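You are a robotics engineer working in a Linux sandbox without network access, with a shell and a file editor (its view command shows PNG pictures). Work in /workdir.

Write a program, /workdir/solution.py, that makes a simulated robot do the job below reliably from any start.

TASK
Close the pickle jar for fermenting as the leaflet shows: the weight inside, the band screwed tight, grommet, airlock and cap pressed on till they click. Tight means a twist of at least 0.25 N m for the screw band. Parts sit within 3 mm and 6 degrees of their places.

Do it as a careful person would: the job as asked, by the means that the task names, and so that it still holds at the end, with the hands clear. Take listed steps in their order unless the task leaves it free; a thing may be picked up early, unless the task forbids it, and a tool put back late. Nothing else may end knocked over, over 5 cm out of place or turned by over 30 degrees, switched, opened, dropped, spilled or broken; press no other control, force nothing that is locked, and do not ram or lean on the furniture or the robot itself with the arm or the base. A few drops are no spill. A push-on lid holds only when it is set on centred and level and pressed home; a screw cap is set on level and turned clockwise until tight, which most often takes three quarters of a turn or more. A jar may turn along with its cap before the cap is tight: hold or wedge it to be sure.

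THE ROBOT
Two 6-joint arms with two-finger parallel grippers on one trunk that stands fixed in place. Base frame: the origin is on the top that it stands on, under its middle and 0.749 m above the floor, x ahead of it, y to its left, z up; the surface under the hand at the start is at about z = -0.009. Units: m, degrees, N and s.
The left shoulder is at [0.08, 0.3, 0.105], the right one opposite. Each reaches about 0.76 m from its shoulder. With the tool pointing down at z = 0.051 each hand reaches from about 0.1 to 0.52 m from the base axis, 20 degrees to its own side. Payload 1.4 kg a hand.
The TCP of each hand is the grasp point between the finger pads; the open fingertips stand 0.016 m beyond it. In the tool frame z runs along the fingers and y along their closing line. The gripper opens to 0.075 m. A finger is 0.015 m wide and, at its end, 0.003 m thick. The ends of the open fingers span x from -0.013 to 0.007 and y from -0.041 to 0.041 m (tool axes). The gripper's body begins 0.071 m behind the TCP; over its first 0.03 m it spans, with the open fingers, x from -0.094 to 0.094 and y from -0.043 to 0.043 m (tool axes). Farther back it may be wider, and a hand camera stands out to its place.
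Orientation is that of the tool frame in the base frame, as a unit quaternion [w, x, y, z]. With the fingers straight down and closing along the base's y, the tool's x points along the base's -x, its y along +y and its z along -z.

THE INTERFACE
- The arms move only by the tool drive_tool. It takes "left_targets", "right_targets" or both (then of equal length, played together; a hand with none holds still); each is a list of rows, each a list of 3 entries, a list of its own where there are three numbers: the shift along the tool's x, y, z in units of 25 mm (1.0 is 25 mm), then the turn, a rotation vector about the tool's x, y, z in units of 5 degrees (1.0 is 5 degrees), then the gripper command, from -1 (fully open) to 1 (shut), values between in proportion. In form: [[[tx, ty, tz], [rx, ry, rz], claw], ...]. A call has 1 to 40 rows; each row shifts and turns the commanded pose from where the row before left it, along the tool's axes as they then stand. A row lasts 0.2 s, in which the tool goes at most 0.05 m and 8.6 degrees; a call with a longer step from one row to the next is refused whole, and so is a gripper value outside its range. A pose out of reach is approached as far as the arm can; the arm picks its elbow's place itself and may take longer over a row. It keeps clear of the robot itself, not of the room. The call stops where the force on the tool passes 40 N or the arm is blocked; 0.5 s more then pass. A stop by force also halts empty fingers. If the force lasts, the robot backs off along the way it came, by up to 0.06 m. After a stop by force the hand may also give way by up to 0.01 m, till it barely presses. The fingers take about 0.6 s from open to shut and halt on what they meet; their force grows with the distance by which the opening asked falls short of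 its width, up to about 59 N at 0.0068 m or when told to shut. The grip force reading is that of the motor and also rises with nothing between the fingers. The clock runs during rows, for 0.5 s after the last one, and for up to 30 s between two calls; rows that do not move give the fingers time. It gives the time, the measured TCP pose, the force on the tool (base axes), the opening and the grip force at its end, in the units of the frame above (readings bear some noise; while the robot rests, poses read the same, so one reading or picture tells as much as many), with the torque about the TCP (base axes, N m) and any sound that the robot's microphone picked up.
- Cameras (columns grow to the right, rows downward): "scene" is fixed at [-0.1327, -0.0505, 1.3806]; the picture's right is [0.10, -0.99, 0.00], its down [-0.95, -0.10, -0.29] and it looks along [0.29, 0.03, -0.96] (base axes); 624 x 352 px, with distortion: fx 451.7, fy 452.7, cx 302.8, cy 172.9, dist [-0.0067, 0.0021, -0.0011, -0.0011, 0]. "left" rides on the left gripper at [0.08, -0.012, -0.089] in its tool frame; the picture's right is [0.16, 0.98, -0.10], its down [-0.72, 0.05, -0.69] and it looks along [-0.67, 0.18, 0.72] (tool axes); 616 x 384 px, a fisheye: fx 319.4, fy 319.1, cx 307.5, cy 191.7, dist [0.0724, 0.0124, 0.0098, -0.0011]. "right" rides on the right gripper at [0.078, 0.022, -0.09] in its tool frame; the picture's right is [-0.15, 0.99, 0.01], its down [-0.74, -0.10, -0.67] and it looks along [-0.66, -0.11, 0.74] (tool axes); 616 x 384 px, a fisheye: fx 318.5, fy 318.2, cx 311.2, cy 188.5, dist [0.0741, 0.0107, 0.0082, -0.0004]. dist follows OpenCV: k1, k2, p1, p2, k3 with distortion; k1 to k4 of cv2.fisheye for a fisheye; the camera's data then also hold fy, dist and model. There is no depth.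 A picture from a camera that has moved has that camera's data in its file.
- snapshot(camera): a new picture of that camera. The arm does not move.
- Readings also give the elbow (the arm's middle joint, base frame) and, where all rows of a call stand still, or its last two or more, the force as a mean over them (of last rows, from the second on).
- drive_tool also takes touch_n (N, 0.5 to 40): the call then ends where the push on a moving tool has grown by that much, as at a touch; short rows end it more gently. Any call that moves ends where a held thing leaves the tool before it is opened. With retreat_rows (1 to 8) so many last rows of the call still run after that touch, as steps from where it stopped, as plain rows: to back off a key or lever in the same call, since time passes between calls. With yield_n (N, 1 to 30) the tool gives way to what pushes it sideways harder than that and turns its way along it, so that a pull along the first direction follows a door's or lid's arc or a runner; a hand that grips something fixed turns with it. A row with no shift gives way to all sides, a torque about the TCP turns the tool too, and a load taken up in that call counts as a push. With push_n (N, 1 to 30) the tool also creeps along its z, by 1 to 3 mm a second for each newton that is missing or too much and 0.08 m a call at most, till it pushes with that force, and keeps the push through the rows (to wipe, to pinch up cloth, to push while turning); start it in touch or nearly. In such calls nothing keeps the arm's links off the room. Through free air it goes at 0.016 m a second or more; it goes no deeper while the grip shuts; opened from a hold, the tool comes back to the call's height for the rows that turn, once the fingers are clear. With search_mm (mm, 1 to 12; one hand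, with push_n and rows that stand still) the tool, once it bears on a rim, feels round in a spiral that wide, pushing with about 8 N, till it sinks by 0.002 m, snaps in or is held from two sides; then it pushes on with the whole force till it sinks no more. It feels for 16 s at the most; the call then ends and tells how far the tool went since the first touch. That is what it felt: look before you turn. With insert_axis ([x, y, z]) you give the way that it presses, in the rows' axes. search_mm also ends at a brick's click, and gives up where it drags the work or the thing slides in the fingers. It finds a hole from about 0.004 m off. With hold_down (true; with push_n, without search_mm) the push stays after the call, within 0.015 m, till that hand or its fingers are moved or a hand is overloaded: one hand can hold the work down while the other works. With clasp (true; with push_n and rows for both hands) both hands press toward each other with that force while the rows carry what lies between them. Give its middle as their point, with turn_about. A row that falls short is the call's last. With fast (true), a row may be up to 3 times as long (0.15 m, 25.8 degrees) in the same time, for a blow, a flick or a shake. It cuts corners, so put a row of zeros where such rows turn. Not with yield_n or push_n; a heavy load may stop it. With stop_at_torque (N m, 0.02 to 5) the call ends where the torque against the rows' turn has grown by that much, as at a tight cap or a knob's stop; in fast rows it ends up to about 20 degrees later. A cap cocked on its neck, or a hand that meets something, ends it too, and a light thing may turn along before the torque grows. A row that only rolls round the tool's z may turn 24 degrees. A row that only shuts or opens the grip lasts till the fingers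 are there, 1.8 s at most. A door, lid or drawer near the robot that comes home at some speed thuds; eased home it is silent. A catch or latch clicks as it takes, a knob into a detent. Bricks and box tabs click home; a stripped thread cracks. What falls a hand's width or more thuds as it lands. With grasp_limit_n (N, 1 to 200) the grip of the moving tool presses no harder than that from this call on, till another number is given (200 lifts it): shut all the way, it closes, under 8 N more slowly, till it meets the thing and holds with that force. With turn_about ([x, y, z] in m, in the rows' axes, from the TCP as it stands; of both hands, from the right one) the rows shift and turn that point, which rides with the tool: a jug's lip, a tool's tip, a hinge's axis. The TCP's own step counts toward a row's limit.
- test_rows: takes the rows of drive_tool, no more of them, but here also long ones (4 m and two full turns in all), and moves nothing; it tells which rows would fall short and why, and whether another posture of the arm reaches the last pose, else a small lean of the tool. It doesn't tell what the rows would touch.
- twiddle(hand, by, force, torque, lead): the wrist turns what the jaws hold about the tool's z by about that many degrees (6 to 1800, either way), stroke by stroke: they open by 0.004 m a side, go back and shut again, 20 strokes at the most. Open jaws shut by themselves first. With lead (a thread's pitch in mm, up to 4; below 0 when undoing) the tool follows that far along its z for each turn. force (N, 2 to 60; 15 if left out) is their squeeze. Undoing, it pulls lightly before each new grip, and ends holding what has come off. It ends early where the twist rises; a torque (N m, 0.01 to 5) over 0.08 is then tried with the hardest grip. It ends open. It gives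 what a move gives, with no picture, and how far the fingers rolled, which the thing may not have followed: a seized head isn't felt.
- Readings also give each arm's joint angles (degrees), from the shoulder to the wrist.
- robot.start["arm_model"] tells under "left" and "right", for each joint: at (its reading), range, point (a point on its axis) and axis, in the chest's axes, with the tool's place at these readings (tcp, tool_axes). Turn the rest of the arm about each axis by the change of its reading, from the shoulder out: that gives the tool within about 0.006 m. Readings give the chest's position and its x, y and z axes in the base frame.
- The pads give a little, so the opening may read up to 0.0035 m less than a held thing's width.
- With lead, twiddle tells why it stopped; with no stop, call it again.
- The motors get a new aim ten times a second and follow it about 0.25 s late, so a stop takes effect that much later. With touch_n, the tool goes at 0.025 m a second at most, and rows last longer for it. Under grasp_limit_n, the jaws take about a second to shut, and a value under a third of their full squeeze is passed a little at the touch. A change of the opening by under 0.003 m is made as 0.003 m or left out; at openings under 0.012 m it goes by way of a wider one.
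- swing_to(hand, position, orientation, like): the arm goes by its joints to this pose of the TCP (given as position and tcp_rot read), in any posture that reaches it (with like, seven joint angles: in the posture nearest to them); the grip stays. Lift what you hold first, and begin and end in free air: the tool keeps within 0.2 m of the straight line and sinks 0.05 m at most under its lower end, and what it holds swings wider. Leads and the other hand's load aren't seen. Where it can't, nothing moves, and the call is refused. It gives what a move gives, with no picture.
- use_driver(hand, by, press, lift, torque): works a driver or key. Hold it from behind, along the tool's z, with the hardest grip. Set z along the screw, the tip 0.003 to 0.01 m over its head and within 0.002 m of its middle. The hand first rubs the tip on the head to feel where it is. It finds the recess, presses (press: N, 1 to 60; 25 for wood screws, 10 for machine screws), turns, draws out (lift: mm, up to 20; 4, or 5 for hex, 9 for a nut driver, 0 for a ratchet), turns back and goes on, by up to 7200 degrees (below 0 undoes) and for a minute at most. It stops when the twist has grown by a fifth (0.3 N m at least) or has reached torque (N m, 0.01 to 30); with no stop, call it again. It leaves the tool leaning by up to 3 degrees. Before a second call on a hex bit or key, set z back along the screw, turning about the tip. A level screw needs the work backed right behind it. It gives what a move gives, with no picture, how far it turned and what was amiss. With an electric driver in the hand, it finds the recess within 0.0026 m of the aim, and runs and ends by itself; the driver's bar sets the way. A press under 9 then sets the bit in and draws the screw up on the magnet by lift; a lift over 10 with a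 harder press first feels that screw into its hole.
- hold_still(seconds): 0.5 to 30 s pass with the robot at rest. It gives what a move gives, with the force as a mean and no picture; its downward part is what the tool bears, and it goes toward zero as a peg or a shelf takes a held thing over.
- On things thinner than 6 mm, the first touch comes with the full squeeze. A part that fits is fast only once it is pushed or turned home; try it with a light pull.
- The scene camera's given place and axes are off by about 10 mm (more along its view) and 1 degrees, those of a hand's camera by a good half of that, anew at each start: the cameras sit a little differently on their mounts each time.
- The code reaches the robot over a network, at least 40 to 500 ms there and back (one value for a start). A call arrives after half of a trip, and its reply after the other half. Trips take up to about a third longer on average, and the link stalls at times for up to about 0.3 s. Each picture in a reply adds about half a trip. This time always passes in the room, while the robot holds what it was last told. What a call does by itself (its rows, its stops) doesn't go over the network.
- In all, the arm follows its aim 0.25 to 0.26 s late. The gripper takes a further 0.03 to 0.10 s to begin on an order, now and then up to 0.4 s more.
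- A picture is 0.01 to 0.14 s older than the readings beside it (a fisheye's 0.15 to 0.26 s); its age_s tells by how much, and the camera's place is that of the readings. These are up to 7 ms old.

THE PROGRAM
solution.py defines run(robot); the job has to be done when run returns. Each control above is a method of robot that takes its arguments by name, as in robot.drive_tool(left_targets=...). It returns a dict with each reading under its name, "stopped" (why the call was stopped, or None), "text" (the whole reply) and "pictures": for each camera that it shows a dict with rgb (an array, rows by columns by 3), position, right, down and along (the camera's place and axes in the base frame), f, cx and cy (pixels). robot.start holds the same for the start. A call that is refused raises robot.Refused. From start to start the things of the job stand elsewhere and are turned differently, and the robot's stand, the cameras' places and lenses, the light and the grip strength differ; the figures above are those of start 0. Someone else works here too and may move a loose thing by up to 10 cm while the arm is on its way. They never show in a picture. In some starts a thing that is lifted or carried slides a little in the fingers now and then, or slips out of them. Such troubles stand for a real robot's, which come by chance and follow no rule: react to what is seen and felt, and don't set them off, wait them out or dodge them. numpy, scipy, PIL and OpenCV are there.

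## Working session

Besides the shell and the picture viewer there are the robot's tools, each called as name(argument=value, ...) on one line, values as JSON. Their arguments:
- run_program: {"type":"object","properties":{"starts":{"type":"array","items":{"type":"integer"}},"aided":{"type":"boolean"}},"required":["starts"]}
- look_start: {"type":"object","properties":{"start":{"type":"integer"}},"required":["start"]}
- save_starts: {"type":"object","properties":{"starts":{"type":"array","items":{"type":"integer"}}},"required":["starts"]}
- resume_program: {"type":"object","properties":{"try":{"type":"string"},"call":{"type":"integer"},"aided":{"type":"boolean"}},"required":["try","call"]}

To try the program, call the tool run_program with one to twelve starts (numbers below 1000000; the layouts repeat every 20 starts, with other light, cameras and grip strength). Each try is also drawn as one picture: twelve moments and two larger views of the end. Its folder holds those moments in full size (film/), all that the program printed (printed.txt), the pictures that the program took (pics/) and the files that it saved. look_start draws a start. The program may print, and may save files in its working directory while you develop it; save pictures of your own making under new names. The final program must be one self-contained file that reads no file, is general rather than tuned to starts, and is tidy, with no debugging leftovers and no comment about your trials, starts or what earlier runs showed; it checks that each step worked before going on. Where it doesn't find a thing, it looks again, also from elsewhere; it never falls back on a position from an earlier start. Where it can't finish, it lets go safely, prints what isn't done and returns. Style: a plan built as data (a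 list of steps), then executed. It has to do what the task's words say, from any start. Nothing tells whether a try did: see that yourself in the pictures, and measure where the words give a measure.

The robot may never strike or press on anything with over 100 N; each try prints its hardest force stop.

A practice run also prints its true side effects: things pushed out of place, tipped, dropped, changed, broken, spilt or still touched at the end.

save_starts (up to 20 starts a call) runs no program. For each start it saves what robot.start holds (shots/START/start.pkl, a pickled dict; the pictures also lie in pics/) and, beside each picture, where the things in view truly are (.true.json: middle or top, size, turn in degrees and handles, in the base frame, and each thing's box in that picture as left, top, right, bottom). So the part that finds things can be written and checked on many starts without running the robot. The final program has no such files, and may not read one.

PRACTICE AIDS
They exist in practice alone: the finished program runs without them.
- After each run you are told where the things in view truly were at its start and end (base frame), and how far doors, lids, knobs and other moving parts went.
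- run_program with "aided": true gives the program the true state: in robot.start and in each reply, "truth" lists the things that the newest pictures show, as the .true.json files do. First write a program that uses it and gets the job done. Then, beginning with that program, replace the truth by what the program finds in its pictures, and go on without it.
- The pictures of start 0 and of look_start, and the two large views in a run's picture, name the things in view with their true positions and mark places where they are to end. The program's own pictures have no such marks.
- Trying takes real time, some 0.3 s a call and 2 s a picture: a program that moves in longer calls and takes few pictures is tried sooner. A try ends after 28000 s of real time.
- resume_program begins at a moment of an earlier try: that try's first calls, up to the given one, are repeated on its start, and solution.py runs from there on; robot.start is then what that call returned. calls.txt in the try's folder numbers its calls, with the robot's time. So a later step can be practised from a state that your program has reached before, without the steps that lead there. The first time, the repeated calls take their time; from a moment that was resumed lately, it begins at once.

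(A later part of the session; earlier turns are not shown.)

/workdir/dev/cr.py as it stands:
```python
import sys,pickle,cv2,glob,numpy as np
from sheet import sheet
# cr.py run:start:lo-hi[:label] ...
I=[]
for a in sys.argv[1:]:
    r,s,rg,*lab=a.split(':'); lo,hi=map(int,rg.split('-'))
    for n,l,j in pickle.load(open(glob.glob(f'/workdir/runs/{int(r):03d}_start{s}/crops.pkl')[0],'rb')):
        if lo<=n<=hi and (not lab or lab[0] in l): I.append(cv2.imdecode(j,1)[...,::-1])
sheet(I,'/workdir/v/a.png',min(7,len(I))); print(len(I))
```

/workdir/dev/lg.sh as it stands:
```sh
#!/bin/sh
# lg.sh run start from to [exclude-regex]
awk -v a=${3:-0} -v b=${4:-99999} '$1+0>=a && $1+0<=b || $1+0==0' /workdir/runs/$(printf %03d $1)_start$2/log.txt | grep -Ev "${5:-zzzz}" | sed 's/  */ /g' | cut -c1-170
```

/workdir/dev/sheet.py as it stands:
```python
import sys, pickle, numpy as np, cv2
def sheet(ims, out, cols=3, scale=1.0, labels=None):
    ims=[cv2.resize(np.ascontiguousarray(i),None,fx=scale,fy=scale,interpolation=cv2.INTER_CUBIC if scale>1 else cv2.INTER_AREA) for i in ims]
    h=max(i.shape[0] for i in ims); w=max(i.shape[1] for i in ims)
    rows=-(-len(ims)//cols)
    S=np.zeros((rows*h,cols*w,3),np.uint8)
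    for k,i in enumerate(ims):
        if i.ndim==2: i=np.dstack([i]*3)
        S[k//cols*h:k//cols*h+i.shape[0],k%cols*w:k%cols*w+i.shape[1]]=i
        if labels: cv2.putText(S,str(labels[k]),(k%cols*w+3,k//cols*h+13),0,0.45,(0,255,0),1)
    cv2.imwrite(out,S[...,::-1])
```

run_program(starts=[3,8,1,15], aided=true)

```text
start 3: the program ran to its end; ended at 1191 s after 693 calls; force stops 0; side effects: none; picture: runs/017_start3/film.png
truly, at the start (base frame, m): pickle jar middle [0.212, 0.128, 0.073], turned -126.0 degrees; glass weight middle [0.439, 0.057, 0.022], turned 24.0 degrees; sealing ring middle [0.416, 0.121, 0.015], turned 28.0 degrees; vented lid middle [0.31, -0.096, 0.015], turned -83.0 degrees; airlock float middle [0.409, -0.086, 0.026], turned -55.0 degrees; screw band middle [0.35, 0.158, 0.021], turned -111.0 degrees; grommet middle [0.216, -0.019, 0.018], turned -179.0 degrees; airlock middle [0.347, -0.177, 0.044], turned -95.0 degrees; airlock cap middle [0.29, -0.267, 0.017], turned -90.0 degrees; pickling leaflet middle [0.55, -0.255, 0.128], turned -97.0 degrees; pickling board middle [0.309, -0.053, 0.012], turned -95.0 degrees
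truly, at the end (base frame, m): pickle jar middle [0.296, 0.006, 0.073], turned -130.0 degrees; vented lid middle [0.296, 0.005, 0.136], turned -89.0 degrees; airlock float middle [0.296, 0.005, 0.175], turned -54.0 degrees; screw band middle [0.296, 0.006, 0.133], turned 37.0 degrees; airlock middle [0.296, 0.005, 0.165], turned -65.0 degrees; airlock cap middle [0.291, -0.267, 0.017], turned -90.0 degrees; pickling leaflet middle [0.55, -0.255, 0.128], turned -97.0 degrees; vinegar cruet middle [0.093, -0.796, 0.068], turned -98.0 degrees
431 Setback: the grommet does not go in.
solution.py:460: RuntimeWarning: Mean of empty slice.
  marks.append(view.project(points.mean(0) + shifts))
  ret = um.true_divide(
603 Setback: the airlock float does not sit in its place.
616 Setback: the fingers did not close on the airlock float.
643 Setback: the airlock float is nowhere to be seen.
668 Setback: the airlock float is nowhere to be seen.
693 Setback: the airlock float is nowhere to be seen.
693 Not done: put the float into the airlock; press the cap on the airlock

start 8: the program ran to its end; ended at 282 s after 146 calls; force stops 0; side effects: none; picture: runs/017_start8/film.png
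truly, at the start (base frame, m): pickle jar middle [0.3, -0.174, 0.07], turned -52.0 degrees; glass weight middle [0.466, 0.162, 0.02], turned -67.0 degrees; sealing ring middle [0.358, 0.24, 0.012], turned 13.0 degrees; vented lid middle [0.411, 0.002, 0.013], turned -54.0 degrees; airlock float middle [0.304, -0.085, 0.023], turned -92.0 degrees; screw band middle [0.262, 0.01, 0.018], turned 33.0 degrees; grommet middle [0.28, 0.064, 0.015], turned -178.0 degrees; airlock middle [0.418, -0.059, 0.042], turned -59.0 degrees; airlock cap middle [0.42, -0.111, 0.014], turned 171.0 degrees; pickling board middle [0.347, 0.05, 0.009], turned -80.0 degrees; pickling leaflet middle [0.638, -0.091, 0.126], turned -81.0 degrees; vinegar cruet middle [0.342, -0.693, 0.065], turned -30.0 degrees
truly, at the end (base frame, m): pickle jar middle [0.152, 0.0, 0.055], turned -9.0 degrees; glass weight middle [0.153, -0.002, 0.103], turned -119.0 degrees; sealing ring middle [0.361, 0.126, 0.012], turned -6.0 degrees; vented lid middle [0.411, 0.002, 0.013], turned -54.0 degrees; airlock float middle [0.304, -0.085, 0.023], turned -92.0 degrees; screw band middle [0.262, 0.01, 0.018], turned 33.0 degrees; grommet middle [0.28, 0.064, 0.015], turned -178.0 degrees; airlock middle [0.418, -0.059, 0.042], turned -59.0 degrees; airlock cap middle [0.42, -0.111, 0.014], turned 171.0 degrees; vinegar cruet middle [0.342, -0.693, 0.065], turned -30.0 degrees
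120 Setback: the arm was stopped on its way.
121 Setback: the arm was stopped on its way.
123 Setback: the arm was stopped on its way.
125 Setback: the arm was stopped on its way.
127 Setback: the arm was stopped on its way.
146 Not done: lay the sealing ring on the rim; lay the lid on the ring; screw the band tight; press the grommet into the lid; press the airlock into the grommet; put the float into the airlock; press the cap on the airlock

start 1: the program ran to its end; ended at 1796 s after 1013 calls; force stops 2, the hardest at 40 N; side effects: none; picture: runs/017_start1/film.png
truly, at the start (base frame, m): pickle jar middle [0.296, 0.099, 0.07], turned 83.0 degrees; glass weight middle [0.449, 0.319, 0.02], turned -75.0 degrees; sealing ring middle [0.273, 0.254, 0.012], turned 104.0 degrees; vented lid middle [0.386, 0.144, 0.013], turned -142.0 degrees; airlock float middle [0.245, -0.146, 0.008], turned 49.0 degrees; screw band middle [0.251, 0.348, 0.018], turned -170.0 degrees; grommet middle [0.183, -0.078, 0.015], turned 115.0 degrees; airlock middle [0.373, 0.004, 0.042], turned -93.0 degrees; airlock cap middle [0.36, -0.094, 0.014], turned 46.0 degrees; pickling board middle [0.328, 0.127, 0.009], turned -93.0 degrees; pickling leaflet middle [0.584, -0.095, 0.126], turned -93.0 degrees
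truly, at the end (base frame, m): pickle jar middle [0.242, 0.002, 0.07], turned 44.0 degrees; glass weight middle [0.244, 0.003, 0.118], turned -149.0 degrees; sealing ring middle [0.242, 0.002, 0.131], turned 43.0 degrees; vented lid middle [0.307, 0.178, 0.013], turned -138.0 degrees; airlock float middle [0.245, -0.146, 0.008], turned 49.0 degrees; screw band middle [0.242, 0.002, 0.128], turned -1.0 degrees; grommet middle [0.234, -0.004, 0.131], turned 116.0 degrees; airlock middle [0.373, 0.004, 0.042], turned -93.0 degrees; airlock cap middle [0.361, -0.094, 0.014], turned 46.0 degrees; vinegar cruet middle [0.124, -0.688, 0.065], turned -131.0 degrees; cruet stand middle [0.268, -0.736, 0.008], turned -141.0 degrees
148 Setback: a part slipped out of the fingers.
554 Setback: the grommet did not click.
759 Setback: the grommet did not click.
976 Setback: the grommet did not click.
986 Setback: the fingers did not close on the grommet.
1013 Setback: the grommet is nowhere to be seen.
1013 Not done: press the grommet into the lid; press the airlock into the grommet; put the float into the airlock; press the cap on the airlock

start 15: the program ran to its end; ended at 1039 s after 545 calls; force stops 0; side effects: none; picture: runs/017_start15/film.png
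truly, at the start (base frame, m): pickle jar middle [0.268, -0.153, 0.07], turned 24.0 degrees; glass weight middle [0.268, 0.187, 0.019], turned 37.0 degrees; sealing ring middle [0.409, 0.017, 0.012], turned -36.0 degrees; vented lid middle [0.383, 0.253, -0.003], turned -25.0 degrees; airlock float middle [0.21, -0.032, 0.023], turned -149.0 degrees; screw band middle [0.422, 0.099, 0.018], turned 69.0 degrees; grommet middle [0.359, -0.094, 0.015], turned 12.0 degrees; airlock middle [0.366, -0.18, 0.041], turned -98.0 degrees; airlock cap middle [0.3, -0.313, -0.001], turned -1.0 degrees; pickling leaflet middle [0.584, -0.229, 0.126], turned -95.0 degrees; pickling board middle [0.334, -0.054, 0.009], turned -98.0 degrees
truly, at the end (base frame, m): pickle jar middle [0.284, -0.002, 0.07], turned 28.0 degrees; vented lid middle [0.284, -0.002, 0.133], turned -82.0 degrees; airlock float middle [0.283, -0.001, 0.172], turned -127.0 degrees; screw band middle [0.284, -0.002, 0.131], turned -151.0 degrees; airlock middle [0.284, -0.002, 0.162], turned -72.0 degrees; airlock cap middle [0.3, -0.313, -0.001], turned -1.0 degrees; vinegar cruet middle [0.097, -0.749, 0.065], turned -64.0 degrees
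solution.py:460: RuntimeWarning: Mean of empty slice.
  marks.append(view.project(points.mean(0) + shifts))
  ret = um.true_divide(
456 Setback: the airlock float does not sit in its place.
468 Setback: the fingers did not close on the airlock float.
495 Setback: the airlock float is nowhere to be seen.
520 Setback: the airlock float is nowhere to be seen.
545 Setback: the airlock float is nowhere to be seen.
545 Not done: put the float into the airlock; press the cap on the airlock
```

```bash
cd /workdir/dev && ./lg.sh 17 15 0 470 '^ *[0-9]+ +[lr] n[0-9]|sight |blend|lower \('
```

```text
 0 === look over the table t=0.0
 27 note jar True s0.35 (273 -152 68) t0.1 T(268 -153 70) t0
 27 note screw band True s0.61 (427 101 16) t0.3 T(422 99 18) t0
 27 note vented lid True s0.64 (388 255 -4) t0.2 T(383 253 -3) t0
 27 note sealing ring True s0.59 (414 18 11) t0.7 T(409 17 12) t0
 27 note airlock cap True s0.70 (306 -313 -2) t2.6 T(300 -313 -1) t0
 27 note airlock float True s0.52 (214 -32 21) t0.3 T(210 -32 23) t0
 27 note glass weight True s0.23 (272 188 16) t0.2 T(268 187 19) t0
 27 note grommet True s0.45 (364 -94 12) t3.0 T(359 -94 15) t0
 27 note airlock True s0.36 (372 -179 40) t1.3 T(366 -180 41) t0
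 27 === stand the jar where both hands reach it t=65.7
 27 take
 27 grip left cost 4.0 q(-63 43 -23 -0 -1 -5) pitch 22
 27 grip right cost 1.6 q(35 93 -92 8 1 -2) pitch 10
 29 note jar True s0.35 (274 -152 69) t1.0 T(268 -153 70) t0
 29 weigh 6.8 -> (274.1 -152.4 6.9)
 29 grip right cost 2.3 q(35 93 -91 8 2 -2) pitch 10
 35 hold jar (-0.3 -0.1 -0.6) ax(-9.4 -0.3)
 35 set_down
 46 LOWERED -0.3 T(283 -5 70) t0
 46 let_go
 50 === lay the weight into the jar t=125.2
 50 present
 50 take
 50 grip left cost 2.3 q(-26 95 -116 32 -3 2) pitch 14
 50 grip right cost 3.5 q(66 31 -22 9 2 -0) pitch 18
 53 note glass weight True s0.48 (272 188 15) t0.7 T(268 187 19) t0
 53 weigh 6.8 -> (271.1 188.3 5.5)
 53 grip left cost 3.1 q(-27 96 -116 32 -3 1) pitch 14
 60 hold glass weight (0.1 -0.2 0.4) ax(-13.2 0.0)
 62 hold glass weight (0.2 0.0 0.1) ax(-12.7 0.1)
 62 SEAT glass weight own mid(2.8 3.3 49.8) t1.0 T(3 2 53) t0
 64 watch right True q(46 126 -95 3 9 -11) d0.34
 67 hold glass weight (0.3 -0.1 -0.1) ax(-12.3 -0.0)
 67 SEAT glass weight own mid(0.4 0.5 32.4) t0.4 T(2 -1 34) t1
 68 SEAT glass weight side mid(1.8 0.7 35.3) t0.4 T(2 -1 34) t1
 83 LOWERED -1.4 T(1 -1 1) t2
 83 let_go
 87 inspect
 88 watch left True q(-53 81 -68 4 0 -9) d0.19
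 90 watch right True q(47 122 -97 9 8 -10) d0.31
 91 INSPECT glass weight True me(0.5 -0.5 -0.8) t0.2 T(1 -2 -1) t0
 91 === lay the sealing ring on the rim t=193.9
 91 present
 91 take
 91 grip left cost 3.4 q(-38 39 -38 0 10 -77) pitch 12
 91 grip right cost 2.9 q(43 33 -28 1 -7 50) pitch 10
 94 note sealing ring True s0.78 (415 15 11) t0.5 T(409 17 12) t0
 94 weigh 6.8 -> (414.9 15.3 6.7)
 94 grip right cost 3.8 q(42 33 -27 -1 -7 57) pitch 10
 102 LOWERED 0.2 
 102 weigh 6.9 -> (414.7 15.4 6.9)
 108 hold sealing ring (-2.9 -24.4 -0.1) ax(-9.2 0.0)
 110 hold sealing ring (-2.9 -24.1 -0.3) ax(-9.1 -0.2)
 110 SEAT sealing ring own mid(-1.5 -0.5 27.7) t0.6 T(-2 -1 31) t1
 112 watch left True q(-38 124 -97 3 -14 16) d0.34
 114 hold sealing ring (-3.0 -24.1 -0.6) ax(-9.0 -0.5)
 114 SEAT sealing ring own mid(-1.1 0.1 11.5) t0.5 T(-1 1 13) t1
 115 SEAT sealing ring side mid(-0.6 -0.9 9.4) t0.5 T(-1 1 13) t1
 121 LOWERED -1.8 T(0 0 0) t1
 121 let_go
 125 inspect
 126 watch right True q(54 82 -68 4 -1 9) d0.19
 128 watch left True q(-42 120 -97 8 -12 13) d0.31
 129 INSPECT sealing ring True me(-0.7 0.2 -0.0) t0.4 T(0 1 0) t0
 129 === lay the lid on the ring t=262.8
 129 present
 129 take
 129 grip left cost 2.1 q(-7 74 -98 35 -2 -2) pitch 14
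 129 grip right cost inf q(60 14 180 -200 10 -120) pitch 10
 132 note vented lid True s0.76 (387 256 -4) t0.5 T(383 253 -3) t0
 132 weigh -8.2 -> (386.8 255.7 -8.1)
 132 grip left cost 2.8 q(-7 74 -98 35 -2 -2) pitch 14
 143 LOWERED -0.9 
 143 weigh -9.0 -> (387.3 255.7 -9.0)
 151 hold vented lid (0.2 0.1 -0.3) ax(-13.5 0.1)
 153 hold vented lid (0.3 0.2 -0.4) ax(-13.2 0.1)
 153 SEAT vented lid own mid(2.1 0.0 32.5) t0.6 T(2 1 32) t0
 155 watch right True q(46 125 -94 2 9 -11) d0.34
 158 hold vented lid (0.2 0.3 -0.7) ax(-13.2 -0.0)
 158 SEAT vented lid own mid(1.6 0.5 12.0) t0.3 T(1 2 12) t1
 159 SEAT vented lid side mid(0.8 1.8 12.9) t0.3 T(1 2 12) t1
 161 hold vented lid (0.3 0.1 -0.6) ax(-13.2 -0.1)
 161 SEAT vented lid own mid(0.6 0.5 13.2) t0.2 T(1 1 12) t1
 162 SEAT vented lid side mid(0.4 0.9 12.2) t0.2 T(1 1 12) t1
 172 LOWERED -2.0 T(0 0 -1) t0
 172 let_go
 176 inspect
 177 watch left True q(-53 80 -66 1 0 -9) d0.19
 179 watch right True q(47 121 -95 8 9 -10) d0.31
 180 INSPECT vented lid True me(0.1 -0.2 -0.1) t0.3 T(0 0 -1) t0
 180 === screw the band tight t=343.7
 180 present
 180 take
 180 grip left cost 2.5 q(-28 57 -69 23 -3 0) pitch 14
 180 grip right cost 4.3 q(47 28 -19 9 8 -19) pitch 20
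 183 note screw band True s0.61 (426 101 16) t0.2 T(422 99 18) t0
 183 weigh 6.8 -> (426.3 101.5 6.4)
 183 grip left cost 3.1 q(-28 58 -70 23 -2 0) pitch 14
 191 LOWERED 0.1 
 191 weigh 6.5 -> (426.2 101.5 6.5)
 199 hold screw band (-0.0 -0.1 0.4) ax(-13.5 0.0)
 201 hold screw band (0.0 -0.1 0.2) ax(-13.5 -0.0)
 201 SEAT screw band own mid(-2.4 -2.5 43.6) t0.4 T(-2 -3 43) t0 y46/39
 203 watch right True q(45 125 -94 2 9 -11) d0.34
 205 hold screw band (0.1 0.1 0.2) ax(-13.5 -0.0)
 205 SEAT screw band own mid(0.2 -0.3 24.4) t0.3 T(0 0 25) t1 y46/39
 206 SEAT screw band side mid(0.5 1.5 24.8) t0.3 T(0 0 25) t1 y46/39
 216 LOWERED -1.3 T(0 0 7) t0 y46/39
 217 twist
 226 twist
 240 twist
 250 twist
 261 twist
 273 twist
 286 twist
 291 ! drive_tool {'stopped': 'stopped in row 11 (left hand): the torque grew by the amount asked; the commanded pose is now the measured one'}
 292 twist
 300 let_go
 306 inspect
 308 watch left True q(-53 80 -65 1 1 -10) d0.19
 310 watch right True q(47 121 -94 7 8 -10) d0.31
 311 INSPECT screw band True me(0.2 0.0 1.3) t0.2 T(0 0 1) t0 y-148/32
 311 === press the grommet into the lid t=598.1
 311 present
 311 take
 311 grip left cost 4.8 q(-52 33 -27 2 9 -38) pitch 14
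 311 grip right cost 3.5 q(34 70 -87 21 16 -86) pitch 14
 314 note grommet True s0.61 (363 -95 14) t0.9 T(359 -94 15) t0
 314 weigh 6.8 -> (363.3 -94.9 6.9)
 314 grip right cost 4.2 q(34 68 -84 17 15 -86) pitch 14
 325 LOWERED -0.6 
 325 weigh 6.2 -> (363.1 -94.4 6.2)
 333 hold grommet (-0.9 0.0 -1.2) ax(-13.8 0.2)
 335 hold grommet (-0.9 0.0 -1.2) ax(-13.8 0.2)
 335 SEAT grommet own mid(-4.8 1.6 32.0) t0.2 T(-4 2 33) t0
 337 watch left True q(-61 119 -95 8 7 -15) d0.31
 340 hold grommet (-0.8 -0.3 -1.1) ax(-13.4 0.3)
 340 SEAT grommet own mid(-0.2 -0.6 11.8) t0.5 T(0 0 13) t0
 341 SEAT grommet side mid(0.6 -0.3 12.9) t0.5 T(0 0 13) t0
 352 LOWERED -0.2 T(0 0 1) t0
 357 ! drive_tool {'heard': 'snap'}
 357 LOWERED -1.8 T(0 0 0) t0
 357 let_go
 361 inspect
 362 watch right True q(51 92 -79 13 5 -8) d0.19
 364 watch left True q(-61 118 -93 7 7 -15) d0.31
 365 INSPECT grommet True me(-0.7 -0.1 -0.7) t0.5 T(0 0 0) t0
 365 === press the airlock into the grommet t=687.4
 365 present
 365 take
 365 grip left cost 5.5 q(-57 33 -25 19 5 -12) pitch 30
 365 grip right cost 2.4 q(21 82 -97 32 1 -1) pitch 16
 368 note airlock True s0.65 (372 -180 41) t0.7 T(366 -180 41) t0
 368 weigh 10.8 -> (372.3 -180.2 10.9)
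 368 grip right cost 3.1 q(21 81 -96 31 1 -1) pitch 16
 376 hold airlock (0.2 -0.3 -0.1) ax(-15.9 0.1)
 378 hold airlock (0.2 -0.3 -0.2) ax(-15.6 0.0)
 378 SEAT airlock own mid(-1.4 -0.4 39.6) t1.4 T(-2 -1 41) t1
 380 watch left True q(-37 122 -92 0 -15 17) d0.34
 385 hold airlock (0.2 -0.5 -0.2) ax(-15.7 -0.1)
 385 SEAT airlock own mid(0.3 0.8 19.7) t0.1 T(0 0 20) t0
 386 SEAT airlock side mid(0.4 -0.7 20.6) t0.1 T(0 0 20) t0
 398 LOWERED 0.1 T(0 0 2) t1
 405 ! drive_tool {'heard': 'snap'}
 405 LOWERED -2.6 T(0 0 1) t1
 405 let_go
 406 ! drive_tool {'heard': 'pop'}
 407 ! drive_tool {'heard': 'snap'}
 409 inspect
 410 watch right True q(55 88 -63 2 -3 9) d0.19
 412 watch left True q(-40 113 -79 -3 -13 14) d0.31
 413 INSPECT airlock True me(-0.5 0.1 -0.5) t0.6 T(0 0 -1) t0
 413 === put the float into the airlock t=764.1
 413 present
 413 take
 413 grip left cost 5.6 q(-70 71 -86 19 25 -78) pitch 28
 413 grip right cost 4.6 q(65 94 -114 44 -14 32) pitch 28
 416 note airlock float True s0.64 (217 -29 20) t1.6 T(210 -32 23) t0
 416 weigh 6.8 -> (215.5 -30.0 6.5)
 416 grip right cost 5.9 q(65 94 -115 45 -16 32) pitch 30
 423 hold airlock float (-4.1 -1.0 2.6) ax(-29.0 -0.2)
 425 hold airlock float (-4.9 -0.7 1.6) ax(-29.3 -0.4)
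 425 SEAT airlock float own mid(1.3 -2.9 62.5) t0.4 T(0 -5 64) t1
 427 watch left True q(-40 114 -79 -4 -13 14) d0.31
 430 hold airlock float (-5.0 -0.4 1.3) ax(-29.5 -0.6)
 430 SEAT airlock float own mid(-0.2 -0.9 41.6) t0.3 T(-1 -3 43) t1
 431 SEAT airlock float side mid(-1.7 -2.1 43.8) t0.3 T(-1 -3 43) t1
 434 hold airlock float (-5.1 -0.3 1.2) ax(-29.6 -0.7)
 434 SEAT airlock float own mid(2.1 0.6 42.6) t0.1 T(1 -1 43) t2
 435 SEAT airlock float side mid(0.7 0.4 44.6) t0.1 T(1 -1 43) t2
 448 LOWERED -0.8 T(1 -1 16) t2
 448 let_go
 452 inspect
 453 watch right True q(55 88 -64 3 -3 9) d0.19
 455 watch left True q(-40 114 -79 -4 -13 14) d0.31
 456 INSPECT airlock float False me(0.2 0.7 16.0) t0.2 T(0 0 -0) t0
 456 PRINT Setback: the airlock float does not sit in its place.
 456 recover
 456 inspect
 457 watch right True q(55 87 -64 3 -3 9) d0.19
 459 watch left True q(-40 114 -79 -4 -13 14) d0.31
 460 INSPECT airlock float False me(0.2 0.7 16.0) t0.2 T(0 0 -0) t0
 460 present
 460 take
 460 grip left cost 4.0 q(-50 78 -59 4 -3 -0) pitch 26
 460 grip right cost 3.7 q(52 77 -57 3 1 0) pitch 24
 463 note airlock float True s0.41 (281 -9 184) t1.9 T(0 0 -0) t0
 463 grip right cost 5.1 q(52 83 -65 7 2 0) pitch 24
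 468 PRINT Setback: the fingers did not close on the airlock float.
 468 recover
 469 present
 469 find
```

```bash
cd /workdir/dev && ./lg.sh 17 15 341 361 'zzz' ; ./lg.sh 17 15 386 410 'zzz'; ./lg.sh 17 15 436 456; python cr.py 17:15:410-413 17:15:416-435 17:15:452-464; ls ../runs/017_start15/pics | tail -70 | grep png | tr '\n' ' '
```

```text
 0 === look over the table t=0.0
 341 sight sight_seat ['l'] r31 s0.54 d(1.1 -0.9 0.8) ax(-0.1 0.1) sd(2.0 1.9 1.4)
 341 sight sight_seat ['l'] r11 s0.29 d(0.8 0.5 0.1) ax(-0.2 -0.2) sd(5.5 5.1 2.7)
 341 SEAT grommet side mid(0.6 -0.3 12.9) t0.5 T(0 0 13) t0
 342 r n3 (288 -7 166) e(-1.8 -0.6 0.9) F(2 3 2) Mz0.02 w21.2 me(-0.7 -0.6 9.9) t0.3 T(0 -1 10) t0
 343 r n3 (288 -6 166) e(-1.9 -0.4 1.6) F(-2 -3 -2) Mz0.02 w21.2 me(-0.2 0.2 9.9) t0.4 T(0 0 10) t0
 344 r n3 (289 -5 166) e(-1.4 0.7 1.9) F(0 -0 0) Mz-0.01 w21.2 me(0.5 1.1 9.5) t0.1 T(1 1 10) t0
 345 r n3 (289 -6 165) e(-1.1 1.0 1.5) F(1 2 1) Mz0.01 w21.2 me(0.4 0.4 8.7) t0.1 T(1 0 9) t1
 345 lower (5, 0.001)
 346 r n3 (288 -7 161) e(-1.9 0.6 -0.2) F(3 4 3) Mz0.01 w21.2 me(-0.8 -0.4 4.9) t0.5 T(0 -1 5) t1
 347 r n3 (288 -6 160) e(-2.1 1.0 1.0) F(3 4 3) Mz0.01 w21.2 me(-0.6 0.2 4.1) t0.2 T(0 0 4) t1
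 348 r n3 (288 -7 158) e(-2.0 0.7 1.1) F(3 5 2) Mz0.00 w21.2 me(-0.4 -0.3 2.1) t0.2 T(0 0 2) t1
 349 r n3 (288 -7 157) e(-2.2 0.6 1.5) F(3 3 5) Mz0.03 w21.2 me(-0.2 -0.1 0.6) t0.2 T(0 0 1) t1
 350 r n3 (288 -7 156) e(-1.9 1.3 3.1) F(1 1 5) Mz0.01 w21.2 me(-0.3 0.0 0.2) t0.2 T(0 0 1) t0
 351 r n3 (288 -7 156) e(-2.1 1.0 5.0) F(-1 -0 7) Mz0.00 w21.2 me(-0.3 -0.2 0.1) t0.0 T(0 0 1) t0
 352 r n3 (288 -7 156) e(-1.7 1.3 6.7) F(1 2 12) Mz-0.03 w21.2 me(-0.2 -0.3 -0.2) t0.4 T(0 0 1) t0
 352 LOWERED -0.2 T(0 0 1) t0
 353 r n2 (288 -7 156) e(-1.6 1.4 6.6) F(-2 -1 9) Mz-0.01 w21.0 me(-0.1 -0.2 -0.3) t0.4 T(0 0 1) t0
 353 lower (30, 0.016)
 354 r n3 (288 -7 157) e(-2.4 0.4 4.1) F(-3 -3 2) Mz-0.02 w21.0 me(-0.1 -0.1 0.3) t0.3 T(0 0 1) t0
 355 r n3 (288 -7 156) e(-2.7 0.3 5.8) F(1 2 10) Mz0.05 w21.0 me(-0.4 -0.0 -0.0) t0.3 T(0 0 1) t0
 356 r n3 (288 -7 156) e(-0.9 2.5 7.3) F(-2 -1 10) Mz0.00 w21.0 me(-0.1 0.0 -0.7) t0.5 T(0 0 1) t0
 357 ! drive_tool {'heard': 'snap'}
 357 r n3 (288 -7 154) e(-1.1 2.1 8.1) F(-0 2 16) Mz0.01 w21.0 me(-0.3 -0.3 -1.8) t0.5 T(0 0 0) t0
 357 LOWERED -1.8 T(0 0 0) t0
 357 let_go
 358 r n3 (289 -7 156) e(-1.9 0.5 2.8) F(-5 -4 -0) Mz-0.05 w21.0 me(0.4 0.1 -0.5) t0.3 T(0 0 0) t0
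 359 r n2 (288 -6 156) e(-2.4 0.7 3.3) F(-0 -0 -0) Mz0.04 w31.0 T(0 0 0) t0
 360 r n5 (290 -6 171) e(-1.4 1.1 2.3) F(-3 -3 -3) Mz0.02 w31.0 T(0 0 0) t0
 361 r n5 (285 -12 200) e(-1.3 0.6 1.5) F(-3 -3 -3) Mz0.00 w31.0 T(0 0 0) t0
 361 inspect
 0 === look over the table t=0.0
 386 sight sight_seat ['l'] r31 s0.47 d(-0.2 -3.1 0.1) ax(0.0 0.1) sd(1.6 2.6 1.5)
 386 sight sight_seat ['l'] r16 s0.19 d(-0.2 -1.3 0.6) ax(-0.3 -0.4) sd(3.0 4.9 2.1)
 386 SEAT airlock side mid(0.4 -0.7 20.6) t0.1 T(0 0 20) t0
 387 r n3 (290 -5 192) e(-3.5 0.2 0.2) F(2 4 3) Mz0.01 w30.8 me(0.6 0.8 13.8) t0.2 T(1 1 14) t0
 388 r n3 (291 -4 193) e(-2.0 1.1 -0.0) F(-0 1 -2) Mz0.02 w30.8 me(1.6 1.2 15.4) t0.4 T(2 1 15) t0
 389 r n3 (290 -4 196) e(-1.6 2.0 2.2) F(-3 -4 -4) Mz0.06 w30.8 me(0.8 1.2 18.2) t0.5 T(2 0 18) t0
 390 r n3 (290 -7 194) e(-1.8 0.6 1.8) F(2 2 1) Mz-0.03 w30.8 me(-0.1 -1.2 15.9) t0.3 T(0 -1 16) t0
 390 lower (5, 0.001)
 391 r n3 (289 -6 191) e(-2.4 0.6 1.0) F(3 4 3) Mz-0.04 w30.8 me(-0.6 -0.3 13.1) t0.2 T(0 -1 13) t0
 392 r n3 (289 -5 187) e(-2.5 0.9 0.7) F(3 4 3) Mz-0.01 w30.8 me(-0.4 0.1 8.8) t0.2 T(0 0 9) t0
 393 r n3 (289 -5 185) e(-2.7 1.0 0.7) F(3 4 3) Mz-0.02 w30.8 me(-0.5 0.1 6.8) t0.2 T(0 0 8) t0
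 394 r n3 (289 -5 183) e(-2.8 0.8 0.9) F(2 4 2) Mz-0.01 w30.8 me(-0.3 -0.0 5.0) t0.2 T(0 0 6) t0
 395 r n3 (290 -5 182) e(-2.6 1.1 1.9) F(1 2 2) Mz0.01 w30.8 me(0.1 0.2 4.0) t0.2 T(0 0 5) t0
 396 r n3 (290 -6 179) e(-2.6 0.9 1.2) F(3 4 2) Mz-0.02 w30.8 me(-0.1 -0.1 1.3) t0.2 T(0 0 2) t0
 397 r n3 (290 -5 179) e(-2.6 1.1 2.7) F(2 3 5) Mz-0.07 w30.8 me(-0.1 0.2 0.8) t0.3 T(0 0 2) t0
 398 r n3 (289 -6 178) e(-1.9 1.8 4.2) F(2 3 8) Mz-0.06 w30.8 me(-0.1 -0.0 0.2) t0.7 T(0 0 2) t1
 398 LOWERED 0.1 T(0 0 2) t1
 399 r n2 (290 -5 178) e(-1.7 2.1 4.3) F(-2 -1 3) Mz-0.04 w30.7 me(0.1 0.2 0.2) t0.4 T(0 0 2) t0
 399 lower (30, 0.016)
 400 r n3 (289 -5 178) e(-3.0 1.3 3.8) F(1 2 7) Mz0.01 w30.7 me(-0.4 0.4 0.3) t0.5 T(0 0 2) t0
 401 r n3 (289 -6 178) e(-1.5 2.3 5.6) F(2 3 10) Mz0.00 w30.7 me(-0.1 0.0 -0.1) t0.8 T(0 0 2) t1
 402 r n3 (289 -6 177) e(-0.5 3.6 7.2) F(-1 -0 8) Mz0.02 w30.7 me(-0.2 -0.0 -0.7) t0.6 T(0 0 2) t1
 403 r n3 (289 -6 176) e(-1.4 2.6 8.6) F(-1 -0 14) Mz-0.03 w30.7 me(-0.3 -0.0 -1.2) t1.0 T(0 0 1) t1
 404 r n3 (289 -6 176) e(1.1 5.1 10.4) F(-2 -1 15) Mz-0.03 w30.7 me(-0.1 -0.3 -1.7) t1.2 T(0 0 1) t1
 405 ! drive_tool {'heard': 'snap'}
 405 r n3 (289 -6 175) e(1.1 5.4 11.5) F(-0 2 21) Mz-0.01 w30.7 me(-0.1 -0.0 -2.6) t1.3 T(0 0 1) t1
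 405 LOWERED -2.6 T(0 0 1) t1
 405 let_go
 406 ! drive_tool {'heard': 'pop'}
 406 r n3 (290 -5 177) e(-2.4 1.3 3.3) F(-3 -3 0) Mz-0.01 w30.7 me(0.3 0.5 -1.1) t0.8 T(0 0 -1) t0
 407 ! drive_tool {'heard': 'snap'}
 407 r n2 (290 -5 177) e(-2.5 1.2 3.8) F(-1 -1 -0) Mz0.03 w40.7 T(0 0 -1) t0
 408 r n5 (290 -5 190) e(-2.2 1.5 1.2) F(-3 -4 -3) Mz0.01 w40.7 T(0 0 -1) t0
 409 r n5 (286 -10 218) e(-1.7 2.1 -0.1) F(-1 -1 -2) Mz0.00 w40.7 T(0 0 -1) t0
 409 inspect
 410 r n5 (255 -32 236) e(-2.9 0.3 0.6) F(2 1 2) Mz0.05 w74.7 T(0 0 -1) t0
 410 watch right True q(55 88 -63 2 -3 9) d0.19
 0 === look over the table t=0.0
 436 r n3 (284 -6 230) e(-1.5 0.0 -0.1) F(2 3 3) Mz0.01 w20.5 me(1.1 1.3 36.8) t0.1 T(1 1 37) t2
 437 r n3 (283 -7 231) e(-1.7 0.9 0.4) F(3 2 3) Mz0.01 w20.5 me(0.1 1.2 38.4) t0.3 T(1 0 38) t2
 438 r n3 (284 -7 232) e(-0.5 1.3 1.2) F(-2 -2 -3) Mz0.02 w20.5 me(1.3 0.7 39.0) t0.4 T(1 0 39) t2
 439 r n3 (283 -8 232) e(-0.5 1.2 1.7) F(0 0 -0) Mz-0.05 w20.5 me(0.3 0.1 38.6) t0.2 T(1 0 39) t2
 439 lower (5, 0.001)
 440 r n3 (283 -8 230) e(-0.9 0.6 1.4) F(1 2 2) Mz-0.03 w20.5 me(-0.4 -0.7 36.4) t0.3 T(0 -1 36) t2
 441 r n3 (282 -10 224) e(-1.4 -1.0 0.2) F(2 3 3) Mz-0.03 w20.5 me(-0.8 -2.1 31.2) t0.7 T(-1 -2 31) t1
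 442 r n3 (281 -9 221) e(-1.7 -0.1 1.8) F(0 -0 0) Mz-0.01 w20.5 me(-1.8 -1.5 28.1) t0.7 T(-1 -3 29) t1
 443 r n3 (283 -8 218) e(-1.8 -1.0 1.6) F(0 1 1) Mz0.02 w20.5 me(0.3 -0.2 24.6) t0.5 T(0 -1 25) t1
 444 r n3 (283 -7 215) e(-1.8 -0.5 0.9) F(2 2 3) Mz-0.01 w20.5 me(-0.1 0.3 21.9) t0.6 T(0 -1 22) t1
 445 r n3 (283 -8 212) e(-1.0 -0.3 0.7) F(-1 -1 -1) Mz-0.01 w20.5 me(-0.1 -0.8 19.2) t0.7 T(0 -1 19) t1
 446 r n3 (284 -7 210) e(-1.4 -0.2 0.1) F(2 2 2) Mz0.01 w20.5 me(0.3 0.7 17.1) t0.4 T(1 0 17) t1
 447 r n3 (283 -7 209) e(-1.5 -0.3 1.3) F(2 3 4) Mz0.02 w20.5 me(-0.0 0.2 16.3) t0.3 T(0 -1 16) t1
 448 r n3 (283 -7 208) e(0.2 2.8 3.4) F(2 1 7) Mz0.01 w20.4 me(-0.5 0.4 15.2) t0.3 T(1 -1 16) t2
 448 LOWERED -0.8 T(1 -1 16) t2
 448 let_go
 449 r n3 (283 -7 209) e(-1.3 0.4 2.3) F(-3 -3 -2) Mz0.01 w20.5 me(0.2 0.7 16.0) t0.2 T(1 0 16) t2
 450 r n2 (285 -7 210) e(0.2 0.2 3.2) F(-1 -1 -0) Mz-0.03 w30.5 T(0 0 -0) t0
 451 r n5 (285 -6 225) e(0.7 1.2 1.8) F(-2 -3 -3) Mz-0.02 w30.5 T(0 0 -0) t0
 452 r n5 (275 -18 249) e(0.4 1.1 0.1) F(0 0 -2) Mz0.01 w30.5 T(0 0 -0) t0
 452 inspect
 453 r n4 (254 -27 236) e(-1.5 1.1 1.5) F(2 2 3) Mz0.03 w75.0 T(0 0 -0) t0
 453 watch right True q(55 88 -64 3 -3 9) d0.19
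 454 sight inspect ['r'] r31 s0.00 d(0.0 0.0 0.0) ax(0.0 0.0) sd(3.2 3.1 3.3)
 455 l n3 (201 144 267) e(-1.6 0.7 -0.7) F(1 -1 2) Mz0.01 w74.8 T(0 0 -0) t0
 455 watch left True q(-40 114 -79 -4 -13 14) d0.31
 456 sight inspect ['l'] r31 s0.00 d(0.0 0.0 0.0) ax(0.0 0.0) sd(3.3 3.6 3.4)
 456 INSPECT airlock float False me(0.2 0.7 16.0) t0.2 T(0 0 -0) t0
 456 PRINT Setback: the airlock float does not sit in its place.
 456 recover
 456 inspect
15
527_left.png 529_left.png 532_left.png 534_left.png 537_right.png 539_right.png 542_right.png 544_right.png 546_right.png 548_scene.png 549_left.png 550_right.png 552_left.png 554_left.png 556_left.png 558_left.png 560_left.png 563_right.png 565_right.png 567_right.png 569_right.png 572_right.png 574_scene.png 575_left.png 576_right.png 578_left.png 580_left.png 582_left.png 584_left.png 586_left.png 589_right.png 591_right.png 593_right.png 595_right.png 597_right.png 
```

View /workdir/v/a.png

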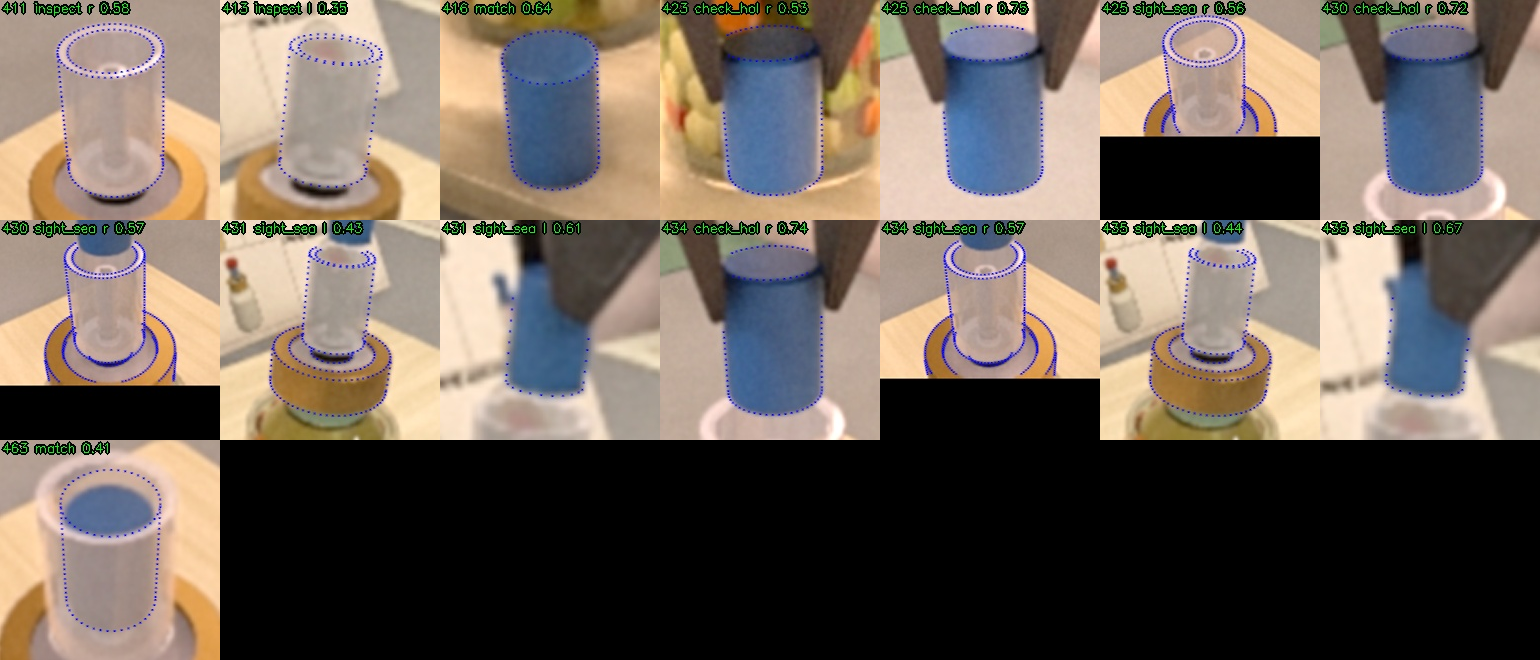

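```bash
cd /workdir/dev && ./lg.sh 17 8 27 52 '^ *[0-9]+ +[lr] n[0-9]|sight |blend|lower \('; ./lg.sh 17 8 88 128 'blend|lower \('
```

```text
 0 === look over the table t=0.0
 27 note jar True s0.27 (295 -178 73) t0.9 T(300 -174 70) t0
 27 note screw band True s0.59 (258 6 20) t0.4 T(262 10 18) t0
 27 note vented lid True s0.64 (407 -3 16) t0.7 T(411 2 13) t0
 27 note sealing ring True s0.73 (357 236 14) t0.8 T(358 240 12) t0
 27 note airlock cap True s0.65 (416 -117 15) t1.4 T(420 -111 14) t0
 27 note airlock float True s0.66 (300 -90 24) t2.2 T(304 -85 23) t0
 27 note glass weight True s0.38 (465 157 22) t0.9 T(466 162 20) t0
 27 note grommet True s0.55 (277 60 16) t1.5 T(280 64 15) t0
 27 note airlock True s0.27 (417 -65 41) t1.1 T(418 -59 42) t0
 27 === stand the jar where both hands reach it t=63.1
 27 take
 27 grip left cost 4.9 q(-64 43 -23 10 -1 4) pitch 28
 27 grip right cost 1.6 q(27 93 -91 11 4 -1) pitch 10
 29 note jar True s0.31 (296 -179 76) t0.4 T(300 -174 70) t0
 29 weigh 10.2 -> (296.7 -178.6 12.1)
 29 grip right cost 2.3 q(27 91 -89 10 4 -1) pitch 10
 35 hold jar (-1.8 -2.3 -0.7) ax(-10.0 0.0)
 35 set_down
 42 LOWERED 1.4 T(152 0 55) t0
 42 let_go
 46 === lay the weight into the jar t=118.4
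 46 present
 46 take
 46 grip left cost 2.0 q(-20 54 -62 20 1 3) pitch 10
 46 grip right cost 6.1 q(49 29 -21 30 1 5) pitch 34
 49 note glass weight True s0.51 (466 157 20) t1.2 T(466 162 20) t0
 49 weigh 10.2 -> (465.2 157.4 9.6)
 49 grip left cost 2.5 q(-19 53 -61 19 0 3) pitch 10
 0 === look over the table t=0.0
 88 l n3 (148 -6 125) e(-1.2 1.0 0.9) F(0 -2 1) Mz-0.04 w12.9 me(0.6 -0.2 1.8) t0.1 T(1 -2 5) t2
 89 l n3 (147 -6 122) e(-1.2 0.8 0.4) F(0 -1 1) Mz-0.01 w12.9 me(0.2 -0.2 -0.7) t0.1 T(1 -2 2) t2
 90 l n3 (147 -6 122) e(-1.0 0.8 1.9) F(1 -3 6) Mz-0.04 w12.9 me(0.3 -0.1 -1.2) t0.1 T(1 -2 2) t2
 90 LOWERED -1.2 T(1 -2 2) t2
 90 let_go
 91 l n3 (148 -6 122) e(-0.9 0.8 -0.4) F(1 -4 3) Mz0.00 w12.9 me(0.5 -0.0 -1.0) t0.1 T(1 -2 2) t2
 92 l n2 (147 -5 122) e(-1.2 1.1 -0.1) F(-0 1 0) Mz0.00 w23.1 T(1 -2 1) t0
 93 l n5 (148 -7 139) e(-1.0 -0.5 0.8) F(-1 4 -2) Mz0.00 w23.1 T(1 -2 1) t0
 94 l n5 (145 -2 166) e(-2.2 0.6 -2.0) F(0 -0 -2) Mz0.00 w23.1 T(1 -2 1) t0
 94 inspect
 95 l n4 (129 32 182) e(-2.3 0.7 -1.5) F(1 -2 2) Mz-0.03 w74.6 T(1 -2 1) t0
 95 watch left True q(-75 89 -75 -1 -0 1) d0.19
 96 sight inspect ['l'] r39 s0.36 d(-0.7 -2.4 -1.8) ax(0.2 1.5) sd(0.7 1.1 1.7)
 97 r n4 (95 -149 194) e(0.4 -1.1 -0.6) F(-1 0 2) Mz0.01 w74.9 T(1 -2 1) t0
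 97 watch right True q(77 135 -105 8 2 4) d0.28
 98 sight inspect ['r'] r39 s0.28 d(0.7 0.3 -1.4) ax(-0.5 1.2) sd(1.3 2.6 1.7)
 98 INSPECT glass weight True me(-0.1 1.3 -0.7) t1.4 T(1 -2 1) t0
 98 === lay the sealing ring on the rim t=198.6
 98 present
 98 take
 98 grip left cost 1.5 q(-17 80 -102 33 2 -1) pitch 10
 98 grip right cost 6.1 q(64 27 -20 31 1 5) pitch 34
 99 r n22 (202 -455 268) e(0.0 -0.8 -0.1) F(-1 0 -3) Mz0.00 w74.9 T(358 240 12) t0
 100 l n15 (339 216 77) e(-1.4 0.7 0.8) F(-0 0 2) Mz-0.03 w23.4 T(358 240 12) t0
 101 note sealing ring True s0.77 (357 236 14) t0.4 T(358 240 12) t0
 101 weigh 10.2 -> (357.4 236.0 10.3)
 101 grip left cost 2.2 q(-17 80 -101 32 1 -1) pitch 10
 102 l n6 (348 215 40) e(-0.0 0.9 0.1) F(-1 -0 1) Mz0.02 w23.4 T(358 240 12) t0
 103 l n3 (348 215 38) e(-1.0 0.8 -0.1) F(-1 0 1) Mz0.02 w23.4 T(358 240 12) t0
 104 l n3 (349 214 36) e(-1.0 0.3 -0.1) F(-1 -0 1) Mz0.02 w23.4 T(358 240 12) t0
 105 l n3 (350 214 34) e(-0.5 0.3 -0.1) F(-1 0 1) Mz0.01 w23.4 T(358 240 12) t0
 106 l n3 (350 214 33) e(-0.5 0.7 0.8) F(0 -0 1) Mz0.02 w23.4 T(358 240 12) t0
 107 l n3 (349 214 31) e(-0.9 1.0 0.6) F(-0 0 1) Mz0.01 w23.4 T(358 240 12) t0
 108 l n3 (349 214 28) e(-1.4 1.3 0.3) F(-1 -0 2) Mz0.02 w23.4 T(358 240 12) t0
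 109 l n3 (348 214 28) e(-2.3 1.2 1.8) F(-2 1 5) Mz0.01 w23.4 T(358 240 12) t0
 109 LOWERED -0.8 
 109 weigh 9.5 -> (357.8 236.1 9.5)
 110 l n4 (350 213 31) e(-0.5 0.7 -0.8) F(-1 0 -2) Mz0.02 w23.4 T(358 240 12) t0
 111 l n3 (350 213 32) e(-0.1 0.4 0.2) F(-2 -0 -1) Mz-0.01 w23.4 T(358 240 12) t0
 112 l n3 (350 214 32) e(0.3 0.5 0.8) F(1 -1 0) Mz0.03 w23.4 T(358 240 12) t0
 113 l n2 (349 214 31) e(-0.9 0.4 -0.4) F(1 -0 -0) Mz-0.01 w6.6 T(359 238 12) t0
 114 l n5 (348 214 43) e(-1.8 0.2 -2.0) F(1 -0 -2) Mz-0.02 w6.6 T(358 239 25) t0
 115 l n4 (349 213 60) e(-1.4 -0.4 -1.5) F(1 -0 -2) Mz0.02 w6.6 T(359 239 41) t0
 116 sight check_hold ['l'] r27 s0.69 d(2.1 -1.0 2.2) ax(-0.2 0.1) sd(1.0 0.2 1.4)
 116 hold sealing ring (-2.4 23.5 0.9) ax(-9.3 -0.2)
 117 l n21 (123 -7 166) e(-1.4 1.2 -0.4) F(-1 3 -2) Mz-0.02 w6.6 me(-1.4 1.1 29.5) t0.5 T(-2 -1 32) t1
 118 sight check_hold ['l'] r27 s0.76 d(-0.6 0.2 1.4) ax(-0.0 0.5) sd(0.7 0.8 1.4)
 118 hold sealing ring (-2.6 23.2 0.2) ax(-9.3 -0.2)
 118 sight sight_seat ['l'] r42 s0.31 d(1.4 -1.0 -1.7) ax(0.3 0.1) sd(0.4 0.5 1.3)
 118 SEAT sealing ring own mid(-3.0 2.0 31.9) t0.5 T(-2 -1 32) t1
 119 l n4 (125 -7 153) e(-1.1 2.0 0.1) F(-0 -2 2) Mz0.02 w6.6 me(-1.2 2.0 17.0) t0.2 T(0 -1 19) t1
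 120 ! drive_tool {'right hand out of reach, approached as far as the arm can': 'row 17 (row 17: the arm would meet the other arm; short by 0.015 m and 5.0 degrees)'}
 120 r n25 (159 -192 260) e(0.0 0.0 0.0) F(1 0 1) Mz0.04 w74.9 T(0 -1 19) t1
 120 PRINT Setback: the arm was stopped on its way.
 120 recover
 120 present
 121 ! drive_tool {'left hand out of reach, approached as far as the arm can': 'row 1 (row 1: the arm would meet the other arm; short by 0.011 m and 0.0 degrees)'}
 121 l n3 (125 -9 154) e(0.0 0.0 0.0) F(-1 3 -1) Mz0.01 w6.6 me(-1.0 0.8 18.1) t0.4 T(0 -2 20) t1
 121 PRINT Setback: the arm was stopped on its way.
 121 recover
 121 present
 123 ! drive_tool {'left hand out of reach, approached as far as the arm can': 'row 1 (row 1: the arm would meet the other arm; short by 0.008 m and 0.0 degrees)'}
 123 l n3 (124 -9 156) e(0.0 0.0 0.0) F(-0 1 -1) Mz0.02 w6.6 me(-1.3 0.4 20.2) t0.4 T(0 -3 22) t1
 123 PRINT Setback: the arm was stopped on its way.
 123 recover
 123 present
 125 ! drive_tool {'left hand out of reach, approached as far as the arm can': 'row 1 (row 1: the arm would meet the other arm; short by 0.01 m and 0.0 degrees)'}
 125 l n3 (124 -9 156) e(0.0 0.0 0.0) F(0 -1 -0) Mz0.00 w6.6 me(-1.4 0.2 20.3) t0.5 T(1 -3 22) t1
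 125 PRINT Setback: the arm was stopped on its way.
 125 recover
 125 present
 127 ! drive_tool {'left hand out of reach, approached as far as the arm can': 'row 1 (row 1: the arm would meet the other arm; short by 0.009 m and 1.0 degrees)'}
 127 l n3 (124 -9 156) e(0.0 0.0 0.0) F(-1 -2 0) Mz-0.01 w6.6 me(-1.4 0.2 20.3) t0.5 T(1 -3 22) t1
 127 PRINT Setback: the arm was stopped on its way.
 127 recover
 127 set_down
```

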